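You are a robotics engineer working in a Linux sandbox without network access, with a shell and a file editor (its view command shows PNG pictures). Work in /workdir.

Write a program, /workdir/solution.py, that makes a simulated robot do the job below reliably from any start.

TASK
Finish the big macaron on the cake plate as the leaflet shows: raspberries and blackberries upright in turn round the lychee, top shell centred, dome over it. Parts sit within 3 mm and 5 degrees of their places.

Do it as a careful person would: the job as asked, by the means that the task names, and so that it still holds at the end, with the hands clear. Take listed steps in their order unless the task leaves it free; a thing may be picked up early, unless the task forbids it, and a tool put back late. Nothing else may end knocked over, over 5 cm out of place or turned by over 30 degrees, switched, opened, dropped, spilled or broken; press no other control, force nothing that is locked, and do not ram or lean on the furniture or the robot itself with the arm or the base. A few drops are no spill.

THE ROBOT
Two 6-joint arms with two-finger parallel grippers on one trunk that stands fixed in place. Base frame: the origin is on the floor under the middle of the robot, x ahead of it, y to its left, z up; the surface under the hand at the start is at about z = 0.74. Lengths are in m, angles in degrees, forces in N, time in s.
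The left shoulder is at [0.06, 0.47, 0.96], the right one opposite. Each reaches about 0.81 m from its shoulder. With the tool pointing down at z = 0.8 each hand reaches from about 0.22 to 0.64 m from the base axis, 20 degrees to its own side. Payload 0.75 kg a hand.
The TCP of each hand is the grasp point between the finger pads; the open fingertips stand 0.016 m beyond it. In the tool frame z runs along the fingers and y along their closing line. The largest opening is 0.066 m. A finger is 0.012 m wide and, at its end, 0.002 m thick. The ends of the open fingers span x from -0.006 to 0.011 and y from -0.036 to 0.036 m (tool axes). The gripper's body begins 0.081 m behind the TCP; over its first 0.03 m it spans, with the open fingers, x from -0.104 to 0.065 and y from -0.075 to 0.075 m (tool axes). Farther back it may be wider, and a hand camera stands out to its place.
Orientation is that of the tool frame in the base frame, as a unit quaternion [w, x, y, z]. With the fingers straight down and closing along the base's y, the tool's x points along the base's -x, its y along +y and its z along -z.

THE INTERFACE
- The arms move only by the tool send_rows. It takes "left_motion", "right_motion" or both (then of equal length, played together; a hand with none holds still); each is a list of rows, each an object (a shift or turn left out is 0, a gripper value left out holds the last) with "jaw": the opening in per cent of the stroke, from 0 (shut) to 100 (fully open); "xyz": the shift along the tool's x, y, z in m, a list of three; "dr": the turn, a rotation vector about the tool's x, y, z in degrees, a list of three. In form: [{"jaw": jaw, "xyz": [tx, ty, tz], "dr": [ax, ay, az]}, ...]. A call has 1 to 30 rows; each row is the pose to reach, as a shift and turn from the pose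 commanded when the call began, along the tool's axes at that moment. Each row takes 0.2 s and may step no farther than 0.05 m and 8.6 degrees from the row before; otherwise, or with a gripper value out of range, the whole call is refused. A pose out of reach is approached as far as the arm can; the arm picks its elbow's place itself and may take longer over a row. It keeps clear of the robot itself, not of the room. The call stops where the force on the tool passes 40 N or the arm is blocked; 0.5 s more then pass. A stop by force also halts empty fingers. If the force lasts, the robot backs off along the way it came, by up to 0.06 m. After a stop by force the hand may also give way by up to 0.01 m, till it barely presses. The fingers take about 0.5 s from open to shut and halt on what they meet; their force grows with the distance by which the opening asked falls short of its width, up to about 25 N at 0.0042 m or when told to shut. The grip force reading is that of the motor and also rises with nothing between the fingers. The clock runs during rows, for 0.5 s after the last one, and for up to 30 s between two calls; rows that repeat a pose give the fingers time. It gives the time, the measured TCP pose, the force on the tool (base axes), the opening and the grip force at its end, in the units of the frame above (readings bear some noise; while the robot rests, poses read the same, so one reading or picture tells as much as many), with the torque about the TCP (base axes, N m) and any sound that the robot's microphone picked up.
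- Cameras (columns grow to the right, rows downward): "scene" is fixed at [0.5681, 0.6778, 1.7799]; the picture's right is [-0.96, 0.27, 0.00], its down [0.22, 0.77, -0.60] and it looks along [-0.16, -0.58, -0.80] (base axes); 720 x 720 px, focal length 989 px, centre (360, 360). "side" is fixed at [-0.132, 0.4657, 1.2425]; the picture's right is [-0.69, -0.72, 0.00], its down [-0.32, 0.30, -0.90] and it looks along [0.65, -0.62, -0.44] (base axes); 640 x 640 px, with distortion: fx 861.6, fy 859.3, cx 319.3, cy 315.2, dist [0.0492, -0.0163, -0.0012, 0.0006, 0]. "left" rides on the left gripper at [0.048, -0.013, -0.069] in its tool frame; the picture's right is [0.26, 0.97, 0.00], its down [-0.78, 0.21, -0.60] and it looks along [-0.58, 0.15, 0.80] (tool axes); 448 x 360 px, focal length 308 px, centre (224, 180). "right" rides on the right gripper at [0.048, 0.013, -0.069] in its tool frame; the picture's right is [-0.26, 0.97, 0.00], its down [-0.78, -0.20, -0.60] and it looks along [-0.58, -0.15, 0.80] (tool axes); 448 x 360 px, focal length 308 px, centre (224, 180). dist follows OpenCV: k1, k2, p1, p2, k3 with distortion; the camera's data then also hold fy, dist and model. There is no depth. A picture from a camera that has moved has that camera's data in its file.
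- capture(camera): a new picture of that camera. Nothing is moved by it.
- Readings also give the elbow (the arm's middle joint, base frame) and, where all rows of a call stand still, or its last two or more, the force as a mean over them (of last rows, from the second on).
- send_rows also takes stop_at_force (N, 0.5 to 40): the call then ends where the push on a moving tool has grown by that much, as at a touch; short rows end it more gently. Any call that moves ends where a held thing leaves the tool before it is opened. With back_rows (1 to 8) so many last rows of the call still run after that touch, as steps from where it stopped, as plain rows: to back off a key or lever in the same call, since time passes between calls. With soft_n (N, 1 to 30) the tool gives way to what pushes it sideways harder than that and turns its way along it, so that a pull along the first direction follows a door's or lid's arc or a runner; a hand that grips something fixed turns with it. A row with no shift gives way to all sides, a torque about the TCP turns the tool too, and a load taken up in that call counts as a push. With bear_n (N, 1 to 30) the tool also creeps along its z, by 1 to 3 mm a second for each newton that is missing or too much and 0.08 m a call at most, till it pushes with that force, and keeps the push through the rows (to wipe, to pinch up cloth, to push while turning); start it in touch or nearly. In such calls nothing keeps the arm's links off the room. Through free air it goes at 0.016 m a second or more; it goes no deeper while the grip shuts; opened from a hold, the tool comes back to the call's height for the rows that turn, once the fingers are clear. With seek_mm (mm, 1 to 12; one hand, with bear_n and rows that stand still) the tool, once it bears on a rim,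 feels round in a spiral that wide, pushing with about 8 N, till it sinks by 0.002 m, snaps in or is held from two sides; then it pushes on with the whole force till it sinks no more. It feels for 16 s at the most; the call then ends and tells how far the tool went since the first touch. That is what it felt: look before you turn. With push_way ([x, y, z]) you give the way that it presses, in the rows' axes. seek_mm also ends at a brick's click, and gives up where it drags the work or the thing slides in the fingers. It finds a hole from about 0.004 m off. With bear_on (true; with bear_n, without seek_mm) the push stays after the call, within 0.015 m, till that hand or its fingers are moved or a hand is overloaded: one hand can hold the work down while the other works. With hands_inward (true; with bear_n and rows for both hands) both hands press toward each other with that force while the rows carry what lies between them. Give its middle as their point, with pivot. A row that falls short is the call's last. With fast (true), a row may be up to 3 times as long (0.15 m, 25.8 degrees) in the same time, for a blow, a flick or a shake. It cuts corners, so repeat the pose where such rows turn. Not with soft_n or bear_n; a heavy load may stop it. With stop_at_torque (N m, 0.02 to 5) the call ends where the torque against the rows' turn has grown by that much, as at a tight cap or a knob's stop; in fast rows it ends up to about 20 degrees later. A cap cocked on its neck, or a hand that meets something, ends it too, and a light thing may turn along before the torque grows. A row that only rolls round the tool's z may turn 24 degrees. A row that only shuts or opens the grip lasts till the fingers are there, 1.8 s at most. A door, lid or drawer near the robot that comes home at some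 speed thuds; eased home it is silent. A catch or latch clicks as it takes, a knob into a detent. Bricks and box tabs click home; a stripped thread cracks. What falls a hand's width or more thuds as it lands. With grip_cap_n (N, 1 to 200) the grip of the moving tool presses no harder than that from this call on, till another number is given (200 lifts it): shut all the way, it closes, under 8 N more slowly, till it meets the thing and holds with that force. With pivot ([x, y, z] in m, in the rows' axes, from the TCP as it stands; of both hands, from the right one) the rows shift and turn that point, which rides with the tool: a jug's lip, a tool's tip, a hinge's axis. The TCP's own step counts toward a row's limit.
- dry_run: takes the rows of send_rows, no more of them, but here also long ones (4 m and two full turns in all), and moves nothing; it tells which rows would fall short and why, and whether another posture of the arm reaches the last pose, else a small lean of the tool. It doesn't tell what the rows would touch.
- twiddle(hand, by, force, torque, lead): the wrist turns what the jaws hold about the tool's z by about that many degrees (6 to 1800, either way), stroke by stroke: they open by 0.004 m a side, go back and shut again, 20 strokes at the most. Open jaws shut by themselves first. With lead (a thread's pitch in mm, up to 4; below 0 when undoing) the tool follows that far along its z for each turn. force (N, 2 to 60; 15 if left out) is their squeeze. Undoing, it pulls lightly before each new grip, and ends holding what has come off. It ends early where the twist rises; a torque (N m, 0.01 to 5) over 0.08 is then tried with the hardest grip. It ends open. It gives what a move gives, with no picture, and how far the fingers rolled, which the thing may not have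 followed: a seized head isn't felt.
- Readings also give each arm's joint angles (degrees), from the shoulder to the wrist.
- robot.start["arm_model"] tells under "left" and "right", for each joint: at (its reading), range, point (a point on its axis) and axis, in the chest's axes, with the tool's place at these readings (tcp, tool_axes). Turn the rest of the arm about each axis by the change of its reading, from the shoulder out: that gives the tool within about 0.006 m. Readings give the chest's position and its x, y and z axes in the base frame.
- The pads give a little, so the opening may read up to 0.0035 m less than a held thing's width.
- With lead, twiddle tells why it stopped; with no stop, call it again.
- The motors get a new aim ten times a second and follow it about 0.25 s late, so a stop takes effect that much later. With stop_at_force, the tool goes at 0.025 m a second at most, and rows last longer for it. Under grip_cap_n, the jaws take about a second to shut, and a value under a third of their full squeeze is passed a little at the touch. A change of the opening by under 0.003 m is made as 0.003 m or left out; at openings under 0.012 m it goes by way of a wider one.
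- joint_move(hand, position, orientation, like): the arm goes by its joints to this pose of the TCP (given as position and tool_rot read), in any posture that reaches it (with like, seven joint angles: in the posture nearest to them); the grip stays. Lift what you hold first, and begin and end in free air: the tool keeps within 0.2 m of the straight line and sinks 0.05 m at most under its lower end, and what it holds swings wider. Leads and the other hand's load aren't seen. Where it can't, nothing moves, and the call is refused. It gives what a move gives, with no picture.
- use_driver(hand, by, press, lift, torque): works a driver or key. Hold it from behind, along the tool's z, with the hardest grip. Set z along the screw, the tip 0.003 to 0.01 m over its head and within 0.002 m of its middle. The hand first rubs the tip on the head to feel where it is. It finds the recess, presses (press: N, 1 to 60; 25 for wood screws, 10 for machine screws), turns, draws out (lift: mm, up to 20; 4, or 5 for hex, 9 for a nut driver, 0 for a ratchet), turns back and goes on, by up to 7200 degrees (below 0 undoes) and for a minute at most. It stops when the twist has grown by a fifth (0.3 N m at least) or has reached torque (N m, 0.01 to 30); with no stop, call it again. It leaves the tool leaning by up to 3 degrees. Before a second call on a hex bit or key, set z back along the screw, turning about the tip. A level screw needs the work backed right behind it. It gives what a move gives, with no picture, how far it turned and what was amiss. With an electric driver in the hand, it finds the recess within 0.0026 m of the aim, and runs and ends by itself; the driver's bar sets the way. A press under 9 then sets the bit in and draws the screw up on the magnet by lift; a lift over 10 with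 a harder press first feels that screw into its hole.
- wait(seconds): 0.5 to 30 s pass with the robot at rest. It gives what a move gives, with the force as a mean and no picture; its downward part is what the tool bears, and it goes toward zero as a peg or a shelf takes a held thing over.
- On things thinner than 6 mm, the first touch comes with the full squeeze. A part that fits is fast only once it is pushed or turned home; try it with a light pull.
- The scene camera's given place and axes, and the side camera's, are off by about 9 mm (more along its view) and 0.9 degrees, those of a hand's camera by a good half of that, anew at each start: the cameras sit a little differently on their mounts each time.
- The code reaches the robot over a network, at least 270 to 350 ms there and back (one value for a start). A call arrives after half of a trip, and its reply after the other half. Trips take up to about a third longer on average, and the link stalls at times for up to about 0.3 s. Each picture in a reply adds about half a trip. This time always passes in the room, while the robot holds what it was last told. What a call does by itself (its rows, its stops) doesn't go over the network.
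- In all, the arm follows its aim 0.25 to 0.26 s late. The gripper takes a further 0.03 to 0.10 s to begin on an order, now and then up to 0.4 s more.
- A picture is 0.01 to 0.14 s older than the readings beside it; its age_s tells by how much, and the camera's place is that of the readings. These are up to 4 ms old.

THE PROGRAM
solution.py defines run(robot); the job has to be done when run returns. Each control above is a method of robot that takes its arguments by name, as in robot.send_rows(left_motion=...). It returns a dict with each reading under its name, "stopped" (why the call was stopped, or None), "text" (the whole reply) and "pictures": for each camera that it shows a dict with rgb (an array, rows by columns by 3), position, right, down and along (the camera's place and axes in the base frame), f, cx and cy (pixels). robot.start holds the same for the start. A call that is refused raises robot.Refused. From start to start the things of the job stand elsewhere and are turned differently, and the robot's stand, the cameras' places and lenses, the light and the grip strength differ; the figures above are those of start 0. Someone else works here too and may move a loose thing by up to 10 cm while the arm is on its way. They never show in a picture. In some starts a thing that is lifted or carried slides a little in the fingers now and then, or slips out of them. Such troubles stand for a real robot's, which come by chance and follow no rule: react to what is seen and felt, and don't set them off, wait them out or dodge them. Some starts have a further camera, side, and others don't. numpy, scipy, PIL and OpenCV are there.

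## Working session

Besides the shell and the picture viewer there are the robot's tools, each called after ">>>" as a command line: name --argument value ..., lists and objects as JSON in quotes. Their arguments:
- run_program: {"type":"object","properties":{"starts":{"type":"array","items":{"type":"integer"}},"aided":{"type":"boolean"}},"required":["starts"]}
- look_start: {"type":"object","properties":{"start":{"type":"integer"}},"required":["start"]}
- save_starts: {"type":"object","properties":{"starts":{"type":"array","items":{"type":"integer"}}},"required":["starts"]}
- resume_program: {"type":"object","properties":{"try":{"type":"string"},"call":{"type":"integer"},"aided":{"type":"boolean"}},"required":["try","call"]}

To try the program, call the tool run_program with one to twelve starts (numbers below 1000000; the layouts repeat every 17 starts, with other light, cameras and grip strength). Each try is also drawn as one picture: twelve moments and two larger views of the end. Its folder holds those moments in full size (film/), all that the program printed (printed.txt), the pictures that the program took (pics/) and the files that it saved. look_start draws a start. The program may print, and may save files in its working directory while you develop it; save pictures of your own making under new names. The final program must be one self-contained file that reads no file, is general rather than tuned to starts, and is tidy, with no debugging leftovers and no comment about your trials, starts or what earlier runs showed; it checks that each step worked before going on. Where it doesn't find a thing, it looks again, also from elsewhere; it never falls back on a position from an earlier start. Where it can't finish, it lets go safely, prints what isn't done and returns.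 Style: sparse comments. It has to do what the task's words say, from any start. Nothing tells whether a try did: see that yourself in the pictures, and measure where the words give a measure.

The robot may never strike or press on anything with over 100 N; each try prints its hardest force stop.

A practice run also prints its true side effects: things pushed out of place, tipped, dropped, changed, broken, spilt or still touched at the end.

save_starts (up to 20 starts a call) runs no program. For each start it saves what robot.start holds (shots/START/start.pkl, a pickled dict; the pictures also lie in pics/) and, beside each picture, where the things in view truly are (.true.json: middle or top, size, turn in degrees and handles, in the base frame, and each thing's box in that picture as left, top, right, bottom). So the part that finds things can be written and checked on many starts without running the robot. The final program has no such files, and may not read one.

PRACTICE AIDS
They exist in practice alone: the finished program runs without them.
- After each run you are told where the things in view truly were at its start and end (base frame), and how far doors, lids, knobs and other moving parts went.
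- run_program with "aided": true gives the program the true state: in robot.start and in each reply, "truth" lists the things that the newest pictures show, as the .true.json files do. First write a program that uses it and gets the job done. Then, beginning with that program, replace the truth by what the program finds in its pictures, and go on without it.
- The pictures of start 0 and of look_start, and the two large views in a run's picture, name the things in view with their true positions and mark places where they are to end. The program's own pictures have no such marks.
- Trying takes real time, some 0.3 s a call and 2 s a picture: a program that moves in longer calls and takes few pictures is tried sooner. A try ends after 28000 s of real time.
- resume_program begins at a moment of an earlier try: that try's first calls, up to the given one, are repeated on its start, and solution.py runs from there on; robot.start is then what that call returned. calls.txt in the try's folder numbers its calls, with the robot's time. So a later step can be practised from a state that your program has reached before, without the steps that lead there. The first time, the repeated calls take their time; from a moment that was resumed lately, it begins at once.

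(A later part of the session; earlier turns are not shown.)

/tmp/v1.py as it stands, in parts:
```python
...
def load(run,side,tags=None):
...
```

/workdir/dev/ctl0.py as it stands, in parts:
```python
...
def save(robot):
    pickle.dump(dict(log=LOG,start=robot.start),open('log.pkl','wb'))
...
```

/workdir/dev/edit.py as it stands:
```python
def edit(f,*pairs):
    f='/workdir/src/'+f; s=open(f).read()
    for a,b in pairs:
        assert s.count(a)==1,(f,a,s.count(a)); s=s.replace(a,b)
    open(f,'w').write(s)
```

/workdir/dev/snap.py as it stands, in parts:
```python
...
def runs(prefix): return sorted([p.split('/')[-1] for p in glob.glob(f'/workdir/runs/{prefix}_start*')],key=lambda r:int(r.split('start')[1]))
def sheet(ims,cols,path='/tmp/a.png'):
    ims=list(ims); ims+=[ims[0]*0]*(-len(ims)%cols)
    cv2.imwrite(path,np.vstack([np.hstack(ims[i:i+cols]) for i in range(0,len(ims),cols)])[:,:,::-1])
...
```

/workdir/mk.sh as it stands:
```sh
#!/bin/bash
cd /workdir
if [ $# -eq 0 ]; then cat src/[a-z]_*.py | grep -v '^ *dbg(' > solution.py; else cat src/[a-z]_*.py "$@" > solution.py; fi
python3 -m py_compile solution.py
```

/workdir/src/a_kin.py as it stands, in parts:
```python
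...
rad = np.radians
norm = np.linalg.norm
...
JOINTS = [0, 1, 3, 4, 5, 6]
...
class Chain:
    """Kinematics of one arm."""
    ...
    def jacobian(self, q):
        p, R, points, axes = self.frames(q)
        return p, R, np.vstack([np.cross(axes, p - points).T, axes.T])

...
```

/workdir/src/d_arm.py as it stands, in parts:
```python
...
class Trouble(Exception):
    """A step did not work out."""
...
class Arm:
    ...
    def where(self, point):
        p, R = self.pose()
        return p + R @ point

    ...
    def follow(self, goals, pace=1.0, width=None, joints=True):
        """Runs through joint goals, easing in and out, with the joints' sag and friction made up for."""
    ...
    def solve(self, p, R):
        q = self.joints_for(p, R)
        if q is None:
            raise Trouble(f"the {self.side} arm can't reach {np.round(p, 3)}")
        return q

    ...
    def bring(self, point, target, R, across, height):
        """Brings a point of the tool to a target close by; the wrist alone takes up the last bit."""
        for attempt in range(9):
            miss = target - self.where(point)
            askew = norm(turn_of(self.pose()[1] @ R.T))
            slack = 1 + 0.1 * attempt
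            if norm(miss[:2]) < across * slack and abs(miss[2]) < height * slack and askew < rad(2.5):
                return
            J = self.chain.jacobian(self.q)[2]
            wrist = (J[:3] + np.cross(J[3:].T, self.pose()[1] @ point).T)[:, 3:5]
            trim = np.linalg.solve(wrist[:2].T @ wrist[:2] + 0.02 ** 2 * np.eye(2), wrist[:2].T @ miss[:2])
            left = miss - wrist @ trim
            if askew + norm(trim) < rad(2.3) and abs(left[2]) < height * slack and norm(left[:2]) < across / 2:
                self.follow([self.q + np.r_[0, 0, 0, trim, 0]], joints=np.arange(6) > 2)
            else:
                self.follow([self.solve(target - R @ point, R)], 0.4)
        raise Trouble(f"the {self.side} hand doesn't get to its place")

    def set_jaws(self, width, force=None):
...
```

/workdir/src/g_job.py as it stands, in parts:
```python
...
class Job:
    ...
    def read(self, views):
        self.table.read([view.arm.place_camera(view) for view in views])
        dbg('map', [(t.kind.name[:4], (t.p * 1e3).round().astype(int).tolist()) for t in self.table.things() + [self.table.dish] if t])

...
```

View /workdir/runs/019_start131/film.png

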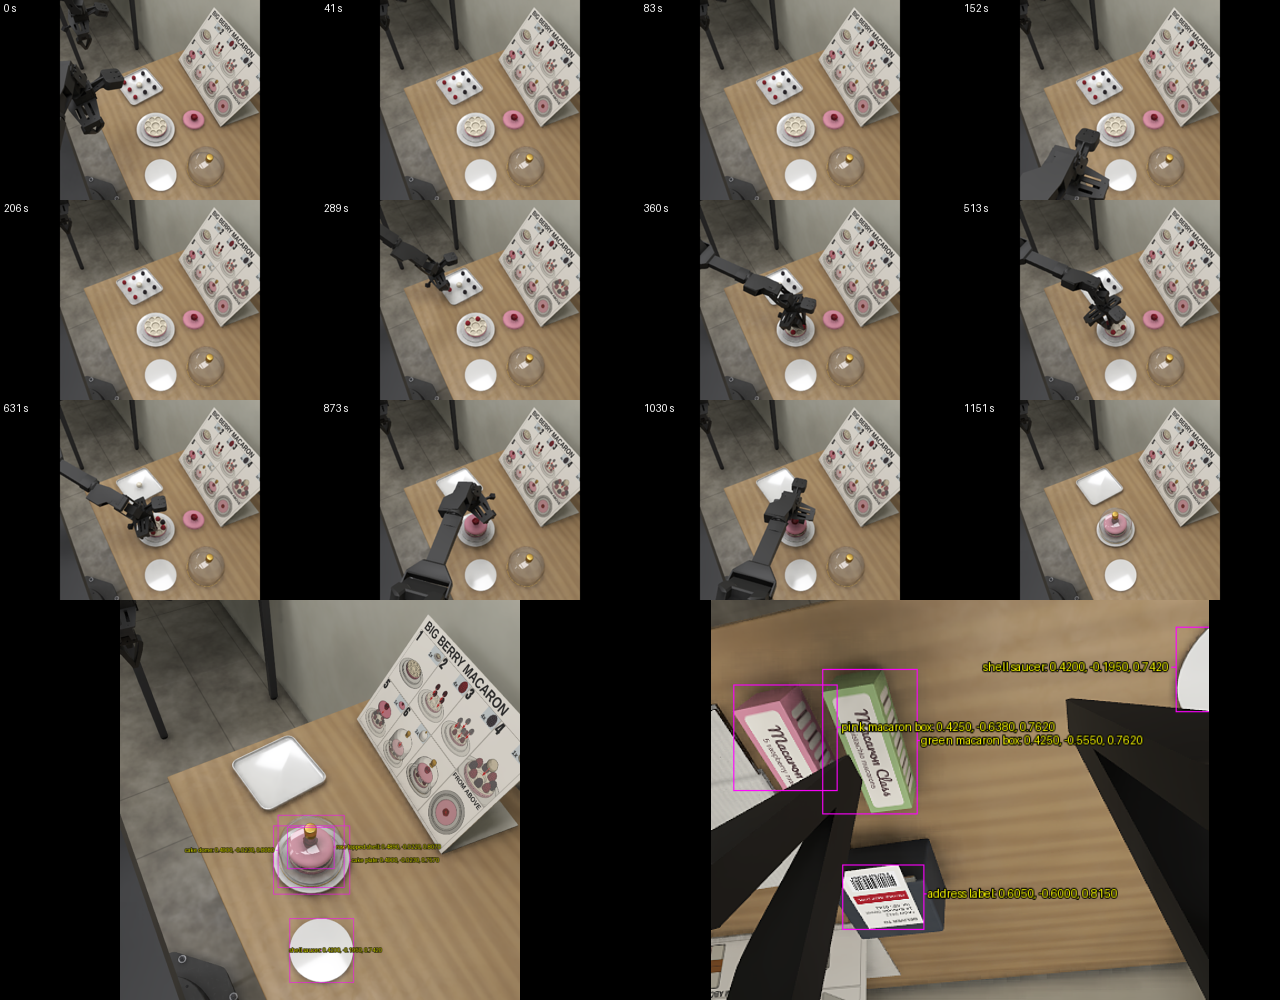

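```bash
cd /workdir; cat runs/019_start131/printed.txt | tail -20; sed -n 140,156p runs/019_start144/dbg.txt | cut -c1-220; sed -n 185,203p runs/019_start144/calls.txt | cut -c1-200
```

```text
The macaron is finished and under its dome.
[159 404s] TROUBLE the blackberry isn't where it was|[302 757s] TROUBLE the right arm stopped: stopped in row 6 (right hand): the held thing left the tool; the commanded pose is now the measured one|[355 900s] TROUBLE unseated 9|[367 931s] TROUBLE the right arm stopped: stopped in row 8 (right hand): the held thing left the tool; the commanded pose is now the measured one|[416 1048s] TROUBLE unseated 9
calls 460 pics 145 time 1150.8
[183 430s]  pattern blackberry [-1.6523 -0.2742  1.065 ] 0.02099 0.9957 0.55070215 0.9191
[183 430s]   sits 2 blackberry 0.9216 0.02099
[183 430s] plan 2.663 right blackberry [ 0.5157 -0.0086  0.744 ] 0 pick [ 1.283 45.344 17.     0.018] put [ 0.38  11.008 17.     0.007] seat 6 [ 0.4719 -0.1813  0.771 ]
[185 436s]  outline blackberry [-0.3059  1.5232  1.3368] 2.906 1 0.9375 0.9832
[185 436s]  pattern blackberry [-1.5132  0.6419  3.3525] 0.0002183 0.9979 0.5416498 0.9917
[187 439s]  outline blackberry [-0.1785 -0.1596  0.6562] 1.049 1 0.9583 0.9998
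[187 439s]  pattern blackberry [-0.7238 -0.4968  1.4178] 0.00744 0.998 0.4224909 0.9995
[190 445s]  outline blackberry [ 0.4172 -0.4468 -0.0896] -0.1498 0.8542 0.9024 1
[190 445s]  pattern blackberry [-0.5734 -0.7924  0.79  ] 0.02031 0.998 0.38098913 1
[190 445s]  closed 0.0178 [0.9234 1.2679 4.4974] 0.02031
[192 449s]  outline blackberry [-1.1047 -1.1256  0.5927] 0.9786 1 0.8958 0.9945
[192 449s]  pattern blackberry [-1.7523 -1.5097  1.6271] 0.01073 0.9984 0.4601118 0.988
[201 467s] TROUBLE the right hand doesn't get to its place
[219 507s] leaflet 0.41411948 (array([ 0.6587, -0.1894,  0.74  ]), -4.0)
[219 507s] map [('top ', [291, -334, 744]), ('dome', [505, -346, 740]), ('blac', [528, 95, 744]), ('blac', [513, -12, 744]), ('blac', [520, 40, 744]), ('lych', [470, 47, 744]), ('rasp', [447, -129, 770]), ('rasp', [494, 
[222 520s] leaflet 0.41389978 (array([ 0.6587, -0.1894,  0.74  ]), -4.0)
[222 520s] map [('top ', [291, -334, 744]), ('dome', [505, -346, 740]), ('blac', [523, 41, 744]), ('blac', [515, -10, 744]), ('blac', [528, 95, 744]), ('lych', [472, 49, 744]), ('rasp', [447, -129, 770]), ('rasp', [494, 
185 436.2 s capture
186 439.4 s send_rows
187 439.8 s capture
188 442.3 s send_rows
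189 445.4 s send_rows
190 445.8 s capture
191 448.7 s send_rows
192 449.1 s capture
193 452.1 s send_rows
194 454.0 s send_rows
195 455.7 s send_rows
196 457.4 s send_rows
197 459.3 s send_rows
198 461.2 s send_rows
199 462.9 s send_rows
200 464.9 s send_rows
201 466.8 s send_rows
202 471.1 s send_rows
203 472.2 s joint_move
```

```bash
cd /workdir; cat dev/dbg.py | head -80; ls dev
```

```text
# ---- development wrapper
import pickle, traceback
np.set_printoptions(precision=4, suppress=True, linewidth=200)
class Tap:
    def __init__(s, robot):
        s.r = robot; s.start = robot.start; s.Refused = robot.Refused; s.log = []; s.truth = robot.start.get('truth'); s.t = 0
    def __getattr__(s, name):
        f = getattr(s.r, name)
        def call(**kw):
            try: r = f(**kw)
            except s.Refused as e:
                s.log.append((name, kw, ('refused', str(e)))); raise
            r2 = dict(r)
            if r.get('pictures'):
                r2['pictures'] = {k: dict(p, rgb=cv2.imencode('.png', p['rgb'])[1]) for k, p in r['pictures'].items()}
            s.log.append((name, kw, r2))
            if r.get('truth'): s.truth = r['truth']
            s.t = r.get('time_s', s.t)
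            return r
        return call
MOVES = []; DBG = []; REPLAY = False
def dbg(*a):
    line = f'[{len(TAP.log)} {TAP.t:.0f}s] ' + ' '.join(f'{x:.4g}' if isinstance(x, float) else str(x) for x in a); DBG.append(line)
    if REPLAY: print(line)
def truth_report():
    T = TAP.truth or []; P = [t for t in T if t['name'] == 'cake plate']
    if not P: return ''
    c = np.array(P[0]['centre']); out = []
    for t in T:
        d = np.array(t['centre']) - c
        if t is not P[0] and np.hypot(*d[:2]) < .06:
            k = min(range(9), key=lambda k: gap(turn(UP * rad(P[0]['yaw'])) @ SEATS[k], d))
            out.append('%s %.1f t%s z%.0f' % (t['name'][:4], 1e3 * gap(turn(UP * rad(P[0]['yaw'])) @ SEATS[k], d), t['tilt'], t['foot_top_z'][0] * 1e3))
    return '; '.join(out)
_follow = Arm.follow
def follow(self, goals, *a, **k):
    q0 = self.q; d0 = self.drag.copy(); _follow(self, goals, *a, **k)
    MOVES.append(dict(side=self.side, q0=q0, goals=goals, q=self.q, drag=d0, drag1=self.drag.copy(), miss=self.pose(goals[-1])[0] - self.pose()[0], n=len(self.robot.log)))
Arm.follow = follow
SNAPS = []; RELS = []
def RELEASE(arm, point, target):
    if TAP.truth: arm.look()
    RELS.append(dict(n=len(TAP.log), kind=arm.load.kind.name, est=arm.where(point), target=target.copy(), tool=arm.pose(), side=arm.side, plate=snap_thing(JOB.table.plate), seat=JOB.leg.goal.seat, motors=arm.motors))
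    return ''
def snap_thing(t): return t and (t.kind and t.kind.name, (t.centre if isinstance(t, Load) else t.p).copy(), t.R.copy())
_look = Arm.look
def look(self):
    import sys
    v = _look(self); T = JOB.table; f = sys._getframe(1)
    SNAPS.append(dict(n=len(TAP.log), side=self.side, tag=f.f_code.co_name, p=v.p.copy(), R=v.R.copy(), wood=self.wood[1], motors=self.motors.copy(), width=self.width,
                      je=self.joint_error.copy(), mount=self.mount.copy(), lift=self.lift, tool=self.pose(), load=snap_thing(self.load),
                      plate=snap_thing(T.plate), dish=snap_thing(T.dish), loose=[snap_thing(t) for t in T.loose], seated={k: snap_thing(t) for k, t in T.seated.items()}))
    return v
Arm.look = look
_init = Job.__init__
def init(self, robot):
    global JOB
    JOB = self; _init(self, robot)
Job.__init__ = init
_run = run
def run(robot):
    global TAP
    TAP = tap = Tap(robot)
    try: _run(tap)
    except Exception: print(traceback.format_exc()[-700:])
    if not REPLAY: open('dbg.txt', 'w').write('\n'.join(DBG))
    print('|'.join(l for l in DBG if 'TROUBLE' in l)[:600])
    print('calls', len(tap.log), 'pics', sum(l[0] == 'capture' for l in tap.log), 'time', tap.t)
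    if not REPLAY: pickle.dump(dict(start=robot.start, log=tap.log, moves=MOVES, snaps=SNAPS, rels=RELS), open('log.pkl', 'wb'))
berrydata.py
creep.py
ctl0.py
dbg.py
e1.py
e2.py
edit.py
ev.py
explib.py
kin.py
moved.py
near.py
off.py
p1.py
p10.py
p11.py
p12.py
p2.py
p3.py
p4.py
p5.py
p6.py
p7.py
p8.py
p9.py
push.py
rel.py
relstat.py
s1.py
sheet.py
show.py
snap.py
vis0.py
x1.py
x2.py
x3.py
x4.py
x5.py
```

```bash
cd /workdir; python3 - <<'E'
import pickle,numpy as np
np.set_printoptions(precision=2,suppress=True,linewidth=200)
L=pickle.load(open('runs/019_start144/log.pkl','rb'))
for m in L['moves']:
    if 186<=m['n']<=202: print(m['n'],m['side'],'miss',m['miss']*1e3,'q0',np.degrees(m['q0']),'goal-q0',np.degrees(m['goals'][-1]-m['q0']),'goal-q',np.degrees(m['goals'][-1]-m['q']))
for i in range(186,202):
    n,kw,r=L['log'][i]
    if n=='send_rows': print(i+1,r['right_position'],r['right_contact_force'],r['right_grip_width'])
E
```

```text
186 right miss [0.32 1.04 0.09] q0 [45.57 59.75 44.31  0.1  59.19 -0.06] goal-q0 [-0.12  5.74 -6.81 -0.14  0.86  0.15] goal-q [-0.03  0.05 -0.07  0.26 -0.24 -0.26]
188 right miss [-0.07  0.49 -0.18] q0 [45.47 65.44 37.58 -0.3  60.29  0.35] goal-q0 [-0.02  0.11  0.13  0.26 -0.51 -0.26] goal-q [ 0.03 -0.04  0.15  0.03 -0.25 -0.02]
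193 right miss [1.48 1.16 2.49] q0 [45.46 65.66 36.56 -0.1  60.57  0.24] goal-q0 [-0.07 -0.8   2.44  0.08 -1.39 -0.21] goal-q [-0.03 -0.07 -0.26  0.04 -0.13 -0.12]
194 right miss [-0.96 -0.85 -1.63] q0 [45.42 64.93 39.26 -0.06 59.31  0.15] goal-q0 [-0.03 -0.07 -0.26  0.04 -0.13 -0.12] goal-q [-0.01  0.    0.26  0.07  0.03  0.1 ]
195 right miss [-0.34 -0.79 -0.36] q0 [45.4  64.86 38.74 -0.09 59.16 -0.08] goal-q0 [0.   0.   0.   0.04 0.37 0.  ] goal-q [-0.01 -0.02  0.06 -0.05  0.18  0.1 ]
196 right miss [-0.27 -0.09 -1.  ] q0 [45.41 64.88 38.68 -0.   59.35 -0.18] goal-q0 [ 0.    0.    0.   -0.09  0.24  0.  ] goal-q [ 0.02 -0.02  0.23 -0.02 -0.22 -0.04]
197 right miss [-0.56 -0.46 -2.19] q0 [45.39 64.89 38.45 -0.07 59.81 -0.14] goal-q0 [-0.01 -0.03  0.55  0.05 -0.63  0.17] goal-q [-0.02 -0.05  0.53  0.09 -0.46  0.18]
198 right miss [-0.37 -0.26 -1.99] q0 [45.4  64.92 38.47 -0.11 59.64 -0.16] goal-q0 [-0.02 -0.05  0.53  0.09 -0.46  0.18] goal-q [-0.02  0.    0.38  0.09 -0.4   0.18]
199 right miss [-0.54  0.   -1.11] q0 [45.4  64.86 38.62 -0.11 59.58 -0.15] goal-q0 [0.   0.   0.   0.04 0.12 0.  ] goal-q [ 0.    0.    0.21  0.11 -0.17 -0.05]
200 right miss [-0.94 -1.15 -3.81] q0 [45.4  64.86 38.41 -0.18 59.86 -0.11] goal-q0 [-0.01  0.01  0.59  0.16 -0.68  0.13] goal-q [-0.02 -0.06  0.85  0.02 -0.66 -0.04]
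201 right miss [ 0.02 -0.33 -0.5 ] q0 [45.4  64.93 38.15 -0.04 59.84  0.07] goal-q0 [-0.02 -0.06  0.85  0.02 -0.66 -0.04] goal-q [-0.02  0.02  0.04 -0.02 -0.01 -0.04]
202 right miss [0.57 0.81 7.51] q0 [45.4  64.84 38.96 -0.01 59.19  0.07] goal-q0 [  0.    -5.18 -12.81  -0.    17.99  -0.  ] goal-q [-0.   -0.45 -0.44  0.06  0.28 -0.13]
188 [0.5176, -0.0237, 0.764] [-2.6, -2.0, -0.3] 0.0356
189 [0.5189, -0.0224, 0.7685] [-2.5, -3.3, 0.1] 0.0178
191 [0.5192, -0.0217, 0.7688] [1.1, 0.9, -0.7] 0.0358
193 [0.5153, -0.0259, 0.7619] [1.9, 2.2, -0.4] 0.0358
194 [0.5178, -0.0239, 0.7659] [3.6, 3.1, 0.6] 0.0358
195 [0.5172, -0.0239, 0.7659] [3.5, 2.4, -0.6] 0.0358
196 [0.5171, -0.0246, 0.7667] [-0.5, -0.1, 0.3] 0.0358
197 [0.5174, -0.0243, 0.7665] [-2.0, -2.0, 0.7] 0.0358
198 [0.5172, -0.0245, 0.7663] [-2.1, -2.1, -0.1] 0.0358
199 [0.5174, -0.0247, 0.7673] [1.2, 1.1, -0.6] 0.0358
200 [0.5178, -0.0236, 0.7681] [-2.4, -3.0, 0.9] 0.0358
201 [0.5168, -0.0244, 0.7648] [-0.9, -0.7, -0.3] 0.0358
202 [0.5169, -0.025, 0.8774] [4.0, 2.4, -0.6] 0.0358
```

```bash
cd /workdir; cat dev/creep.py; cat dev/edit.py; cat dev/x5.py
```

```text
exec(open('/workdir/dev/snap.py').read())
rows=[]
for pre in sys.argv[1:]:
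  for run in runs(pre):
    d=pickle.load(open(f'/workdir/runs/{run}/log.pkl','rb')); last={}
    for n,(name,kw,r) in enumerate(d['log'],1):
        if not isinstance(r,dict) or name=='capture': continue
        for s in('left','right'):
            m=kw.get(s+'_motion')
            if m and len(m)==2 and 'jaw' in m[0] and s in last and norm(m[0]['xyz'])<1e-9:
                dp=(np.array(r[s+'_position'])-last[s][0])*1e3
                rows.append((int(run[:3]),int(run.split('start')[1]),n,m[0]['jaw']==0,*dp,*(np.array(r[s+'_joint angles'])-last[s][1])[[0,1,3,5]],r[s+'_joint angles'][3]))
        for s in('left','right'): last[s]=(np.array(r[s+'_position']),np.array(r[s+'_joint angles']))
R=np.array(rows,float)
for c in(1,0):
    X=R[R[:,3]==c]; print('close' if c else 'open',len(X),X[:,4:7].mean(0),X[:,4:7].std(0),np.percentile(norm(X[:,4:7],axis=1),[50,90,99]))
np.set_printoptions(precision=1)
print(R[np.argsort(-norm(R[:,4:7],axis=1))[:14]])
def edit(f,*pairs):
    f='/workdir/src/'+f; s=open(f).read()
    for a,b in pairs:
        assert s.count(a)==1,(f,a,s.count(a)); s=s.replace(a,b)
    open(f,'w').write(s)

# ---- development only: lets parts fall or sets them down off their seats
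import sys as _sys
EVENTS = {}; CARRY = [0]; RNG = None
_hold = Job.pick
def pick(self, leg):
    global RNG
    if RNG is None:
        RNG = np.random.default_rng(int(abs(TAP.start['right_position'][1]) * 1e4) + SEED)
        EVENTS.update(scenario(RNG)); dbg('EVENTS', EVENTS)
    CARRY[0] += 1
    return _hold(self, leg)
Job.pick = pick
_send = Arm.send
def send(self, aims, width=None, **options):
    names = []; f = _sys._getframe(1)
    while f: names.append(f.f_code.co_name); f = f.f_back
    e = EVENTS.get(CARRY[0]) or self.load and EVENTS.get(self.load.kind.name)
    if self.load and e and (e[0] == 'lift' and 'pick' in names or e[0] == 'carry' and 'travel' in names and 'put' in names and not self.parked and self is JOB.leg.arm):
        EVENTS.pop(CARRY[0], None) or EVENTS.pop(self.load.kind.name)
        n = max(1, int(len(aims) * e[1])); _send(self, aims[:n], width)
        w = self.width; _send(self, [self.aim] * 2, w + 0.008); _send(self, [self.aim] * 2, 0)
        dbg('TROUBLE forced drop', self.load.kind.name, self.pose()[0])
        raise Trouble('dropped')
    _send(self, aims, width, **options)
Arm.send = send
_bring = Arm.bring
def bring(self, point, target, R, across, height):
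    e = EVENTS.get(CARRY[0]) or self.load and EVENTS.get(self.load.kind.name)
    if self.load and e and e[0] == 'off' and JOB.leg.goal.seat is not None:
        EVENTS.pop(CARRY[0], None) or EVENTS.pop(self.load.kind.name)
        a = RNG.uniform(0, 2 * np.pi)
        target = target + e[1] * MM * np.array([np.cos(a), np.sin(a), 0]) + UP * 0.003
        dbg('TROUBLE forced offset', self.load.kind.name, e[1])
    _bring(self, point, target, R, across, height)
Arm.bring = bring
SEED = 1
def scenario(r):
    a, b = r.choice(np.arange(1, 9), 2, replace=False)
    return {int(a): [('lift', r.uniform(.3, .9)), ('carry', r.uniform(.1, .7))][int(r.random() < .6)], int(b): ('off', r.uniform(3.5, 5))}
```

```bash
cd /workdir; cat dev/snap.py | head -30; cat > dev/creep2.py <<'E'
exec(open('/workdir/dev/snap.py').read())
rows=[]
for pre in sys.argv[1:]:
  for run in runs(pre):
    d=pickle.load(open(f'/workdir/runs/{run}/log.pkl','rb')); last={}
    ch={s:Chain(d['start'],s) for s in('left','right')}
    for n,(name,kw,r) in enumerate(d['log'],1):
        if not isinstance(r,dict) or name=='capture': continue
        for s in('left','right'):
            m=kw.get(s+'_motion')
            q=rad(r[s+'_joint angles'])[JOINTS]; J=ch[s].jacobian(q)[2]
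            tau=J.T@np.r_[r[s+'_contact_force'],r[s+'_torque']]
            if m and len(m)==2 and 'jaw' in m[0] and s in last and norm(m[0]['xyz'])<1e-9:
                rows.append((int(run.split('start')[1]),m[0]['jaw']==0,r['time_s']-last[s][2],*np.degrees(q-last[s][0]),*last[s][1],*tau,*np.degrees(q),s=='left'))
            last[s]=(q,tau,r['time_s'])
R=np.array(rows,float); np.save('/tmp/creep.npy',R)
for c in (1,0):
  X=R[R[:,1]==c]
  print('n',len(X),'dt',X[:,2].mean())
  for j in range(6):
    dq,t0,t1=X[:,3+j],X[:,9+j],X[:,15+j]
    print(j,'dq %.3f+-%.3f'%(dq.mean(),dq.std()),'t0 %.2f+-%.2f'%(t0.mean(),t0.std()),'t1 %.2f+-%.2f'%(t1.mean(),t1.std()),'corr',np.corrcoef(dq,t0)[0,1].round(2),np.corrcoef(dq,t1)[0,1].round(2), 'dt/dq',np.polyfit(dq,t1-t0,1)[0].round(2))
import matplotlib; matplotlib.use('Agg'); import matplotlib.pyplot as P
f,a=P.subplots(2,3,figsize=(14,8)); X=R[R[:,1]==1]
for k,j in enumerate((1,2,4)): a[0,k].plot(X[:,9+j],X[:,3+j],'.',ms=3); a[1,k].scatter(X[:,21+2],X[:,3+j],s=4,c=X[:,-1])
P.savefig('/tmp/a.png',dpi=70)
E
python3 dev/creep2.py 018 019
```

```text
exec(open('/workdir/dev/off.py').read())
KINDS={k.name:k for k in (RASPBERRY,BLACKBERRY,LYCHEE,SHELL,DOME,PLATE,DISH)}
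def thing_of(s): return s and Thing(KINDS[s[0]],s[1].copy(),s[2].copy())
class Snaps:
    def __init__(s,run):
        s.run=run; s.P=Play(run); s.snaps=s.P.d['snaps']; s.arms={k:Arm(s.P,k) for k in('left','right')}; s.by={x['n']:x for x in s.snaps}
    def rgb(s,x): return cv2.imdecode(s.P.log[x['n']-1][2]['pictures'][x['side']]['rgb'],1)
    def view(s,x):
        a=s.arms[x['side']]; a.joint_error,a.mount,a.lift,a.motors,a.width=x['je'],x['mount'],x['lift'],x['motors'],x['width']
        l=x['load']; a.load=l and Load(KINDS[l[0]],l[1],l[2])
        v=View(decode(s.P.log[x['n']-1][2])['pictures'][x['side']],x['wood']); v.arm,v.motors,v.width=a,x['motors'],x['width']
        return a.place_camera(v)
    def table(s,x):
        T=Table(); T.plate,T.dish=thing_of(x['plate']),thing_of(x['dish']); T.loose=[thing_of(t) for t in x['loose']]; T.seated={k:thing_of(t) for k,t in x['seated'].items()}; return T
    def truth(s,x):
        for n in range(x['n'],0,-1):
            r=s.P.log[n-1][2]
            if isinstance(r,dict) and r.get('truth'): return r['truth']
def runs(prefix): return sorted([p.split('/')[-1] for p in glob.glob(f'/workdir/runs/{prefix}_start*')],key=lambda r:int(r.split('start')[1]))
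def sheet(ims,cols,path='/tmp/a.png'):
    ims=list(ims); ims+=[ims[0]*0]*(-len(ims)%cols)
    cv2.imwrite(path,np.vstack([np.hstack(ims[i:i+cols]) for i in range(0,len(ims),cols)])[:,:,::-1])
def label(im,t):
    im=np.ascontiguousarray(im); cv2.putText(im,t,(3,12),0,.42,(0,255,0),1); return im
n 326 dt 2.592638036809818
0 dq -0.003+-0.034 t0 0.02+-0.30 t1 0.01+-0.27 corr -0.07 -0.01 dt/dq 0.56
1 dq -0.018+-0.042 t0 0.14+-0.36 t1 -0.12+-0.45 corr 0.01 0.09 dt/dq 0.9
2 dq -0.022+-0.175 t0 0.04+-0.51 t1 -0.16+-0.53 corr -0.19 -0.28 dt/dq -0.28
3 dq -0.002+-0.223 t0 0.00+-0.08 t1 -0.00+-0.08 corr -0.06 -0.06 dt/dq -0.0
4 dq -0.011+-0.228 t0 -0.03+-0.32 t1 -0.09+-0.30 corr -0.19 0.48 dt/dq 0.9
5 dq 0.002+-0.278 t0 -0.00+-0.02 t1 -0.00+-0.02 corr -0.0 0.17 dt/dq 0.02
n 329 dt 1.4501519756838879
0 dq -0.001+-0.020 t0 -0.02+-0.29 t1 -0.01+-0.29 corr -0.04 0.05 dt/dq 1.31
1 dq -0.013+-0.041 t0 0.20+-0.43 t1 0.15+-0.37 corr 0.07 0.08 dt/dq -0.01
2 dq -0.007+-0.150 t0 0.04+-0.53 t1 0.01+-0.53 corr -0.23 -0.49 dt/dq -0.92
3 dq 0.012+-0.168 t0 -0.01+-0.08 t1 -0.00+-0.09 corr 0.01 0.04 dt/dq 0.02
4 dq -0.008+-0.201 t0 -0.05+-0.34 t1 -0.05+-0.33 corr -0.09 0.63 dt/dq 1.19
5 dq -0.006+-0.175 t0 -0.00+-0.02 t1 0.00+-0.02 corr -0.05 0.12 dt/dq 0.02Traceback (most recent call last):
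  File "/workdir/dev/creep2.py", line 23, in <module>
    import matplotlib; matplotlib.use('Agg'); import matplotlib.pyplot as P
    ^^^^^^^^^^^^^^^^^
ModuleNotFoundError: No module named 'matplotlib'
```

```bash
cd /workdir; for f in runs/0{0[8-9],1*}_start*/dbg.txt; do awk -v f=$(basename $(dirname $f)) '/plan /{k=$6" "$7; t=$0} /left the tool|slipped out/{print f, $1,$2, k, $8,$9,$10,$11}' $f; done 2>/dev/null | cut -c1-150; for f in runs/01[5-9]_start*/dbg.txt; do grep TROUBLE $f | grep -v forced | sed -E 's/^\[[0-9]+ [0-9]+s\] //; s/\[.*//; s/row [0-9]+/row N/' | cut -c1-90; done | sort | uniq -c | sort -rn; ls -d runs/01[5-9]* | wc -l
```

```text
012_start2 [306 625s] 'lychee', array([0.4195, stopped in row 3
017_start53 [452 1043s] top shell stopped in row 6
019_start131 [302 757s] top shell stopped in row 6
019_start131 [367 931s] top shell stopped in row 8
019_start144 [356 818s] dome [ stopped in row 6
     10 TROUBLE the left arm can't reach 
     10 TROUBLE send_rows was refused: row N steps farther than a row can; nothing moved
      9 TROUBLE the blackberry isn't where it was
      7 TROUBLE the plate isn't where it was
      7 TROUBLE dropped
      5 TROUBLE the raspberry isn't between the fingers
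      4 TROUBLE unseated 9
      4 TROUBLE the right arm stopped: stopped in row N (right hand): the held thing left the tool
      4 TROUBLE the raspberry isn't where it was
      3 TROUBLE the resting place is taken
      3 TROUBLE no lychee can be brought to the plate
      2 TROUBLE unseated 5
      2 TROUBLE the raspberry wasn't caught
      2 TROUBLE the lychee isn't where it was
      1 TROUBLE unseated 4
      1 TROUBLE unseated 1
      1 TROUBLE the top shell isn't between the fingers
      1 TROUBLE the right hand doesn't get to its place
      1 TROUBLE the right arm can't reach 
      1 TROUBLE the lychee isn't where it was put
      1 TROUBLE the blackberry isn't between the fingers
      1 TROUBLE no clear way for the left arm
52
```

```bash
cd /workdir; python3 - <<'E'
import pickle,numpy as np
for run,n in (('019_start144',356),('019_start131',302),('019_start131',367),('017_start53',452),('019_start144',384),('019_start131',331)):
    L=pickle.load(open(f'runs/{run}/log.pkl','rb'))
    print(run)
    for i in range(n-3,n+1):
        nm,kw,r=L['log'][i]
        if nm=='send_rows': print(' ',i+1,len(kw.get('right_motion',[])),r['time_s'],r['right_position'],r['right_contact_force'],r['right_grip_width'],r['right_grip_force'],kw.get('grip_cap_n'),r['stopped'], [l for l in r['text'].split('\n') if 'sound' in l or 'heard' in l])
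E
```

```text
019_start144
  354 2 815.5 [0.5033, -0.3562, 0.8546] [0.7, 1.0, 0.5] 0.023 19.1 22 None []
  356 6 818.1 [0.5037, -0.3553, 0.8846] [-0.4, 0.0, -0.3] 0.0059 0.1 None stopped in row 6 (right hand): the held thing left the tool; the commanded pose is now the measured one []
  357 13 821.5 [0.5059, -0.3551, 0.9853] [1.3, 0.0, 0.7] 0.0 7.1 None None []
019_start131
  300 2 754.4 [0.654, -0.0703, 0.772] [2.0, 2.2, -0.4] 0.0244 4.9 5 None []
  302 6 756.8 [0.6531, -0.0712, 0.7981] [1.7, 1.2, -0.7] 0.0154 0.1 None stopped in row 6 (right hand): the held thing left the tool; the commanded pose is now the measured one []
  303 13 760.3 [0.6532, -0.0696, 0.9038] [-1.6, -0.4, -1.0] 0.0 25.9 None None []
019_start131
  366 6 927.5 [0.4905, -0.033, 0.8523] [1.1, 1.5, -0.8] 0.0241 6.0 None None []
  367 8 930.9 [0.4745, -0.1135, 0.8786] [2.0, 1.6, -0.3] 0.0 5.2 None stopped in row 8 (right hand): the held thing left the tool; the commanded pose is now the measured one []
  368 7 933.2 [0.4764, -0.1116, 0.9203] [3.9, 2.1, 0.2] 0.0 5.6 None None []
017_start53
  450 2 1040.6 [0.4412, -0.3947, 0.779] [0.6, 0.2, 0.5] 0.0248 4.1 5 None []
  452 6 1043.1 [0.442, -0.3945, 0.8063] [-0.3, 0.2, -1.2] 0.0174 0.1 None stopped in row 6 (right hand): the held thing left the tool; the commanded pose is now the measured one []
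  453 13 1046.5 [0.4447, -0.3941, 0.9017] [0.3, 0.3, 0.1] 0.0 0.1 None None []
019_start144
  382 2 876.0 [0.5027, -0.3533, 0.8559] [0.9, 1.0, -0.6] 0.023 19.5 22 None []
  384 6 878.7 [0.5042, -0.3529, 0.8814] [3.3, 0.7, -1.3] 0.023 20.2 None None []
  385 18 883.2 [0.4734, -0.1598, 0.9536] [2.3, 2.3, -0.5] 0.023 19.6 None None []
019_start131
  329 5 828.5 [0.6535, -0.073, 0.7675] [0.3, 0.8, -0.9] 0.045 0.1 None None []
  330 5 830.3 [0.6533, -0.0743, 0.7662] [1.8, 1.3, -0.8] 0.045 0.0 None None []
  331 5 832.2 [0.655, -0.0702, 0.774] [3.8, 2.3, 0.8] 0.045 0.0 None None []
  332 5 834.0 [0.6541, -0.0717, 0.7706] [-2.2, -1.9, 0.8] 0.045 0.0 None None []
```

```bash
cd /workdir; python3 - <<'E'
exec(open('dev/edit.py').read())
edit('d_arm.py',('''        for attempt in range(9):
            miss = target - self.where(point)
''','''        for attempt in itertools.count():
            miss = target - self.where(point)
'''),('''                return
            J = self.chain.jacobian(self.q)[2]
''','''                return
            if attempt == 12:
                raise Trouble(f"the {self.side} hand doesn't get to its place")
            J = self.chain.jacobian(self.q)[2]
'''),('''                self.follow([self.solve(target - R @ point, R)], 0.4)
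        raise Trouble(f"the {self.side} hand doesn't get to its place")
''','''                self.follow([self.solve(target - R @ point, R)], 0.4)
'''),('slack = 1 + 0.1 * attempt','slack = 1 + 0.1 * min(attempt, 8)'))
E
cat > dev/x6.py <<'E'
def scenario(r):
    return {'top shell': ('carry', r.uniform(.25, .9)), 'dome': ('carry', r.uniform(.25, .9))}
E
./mk.sh dev/dbg.py dev/x5.py dev/x6.py
```

```text
(no output)
```

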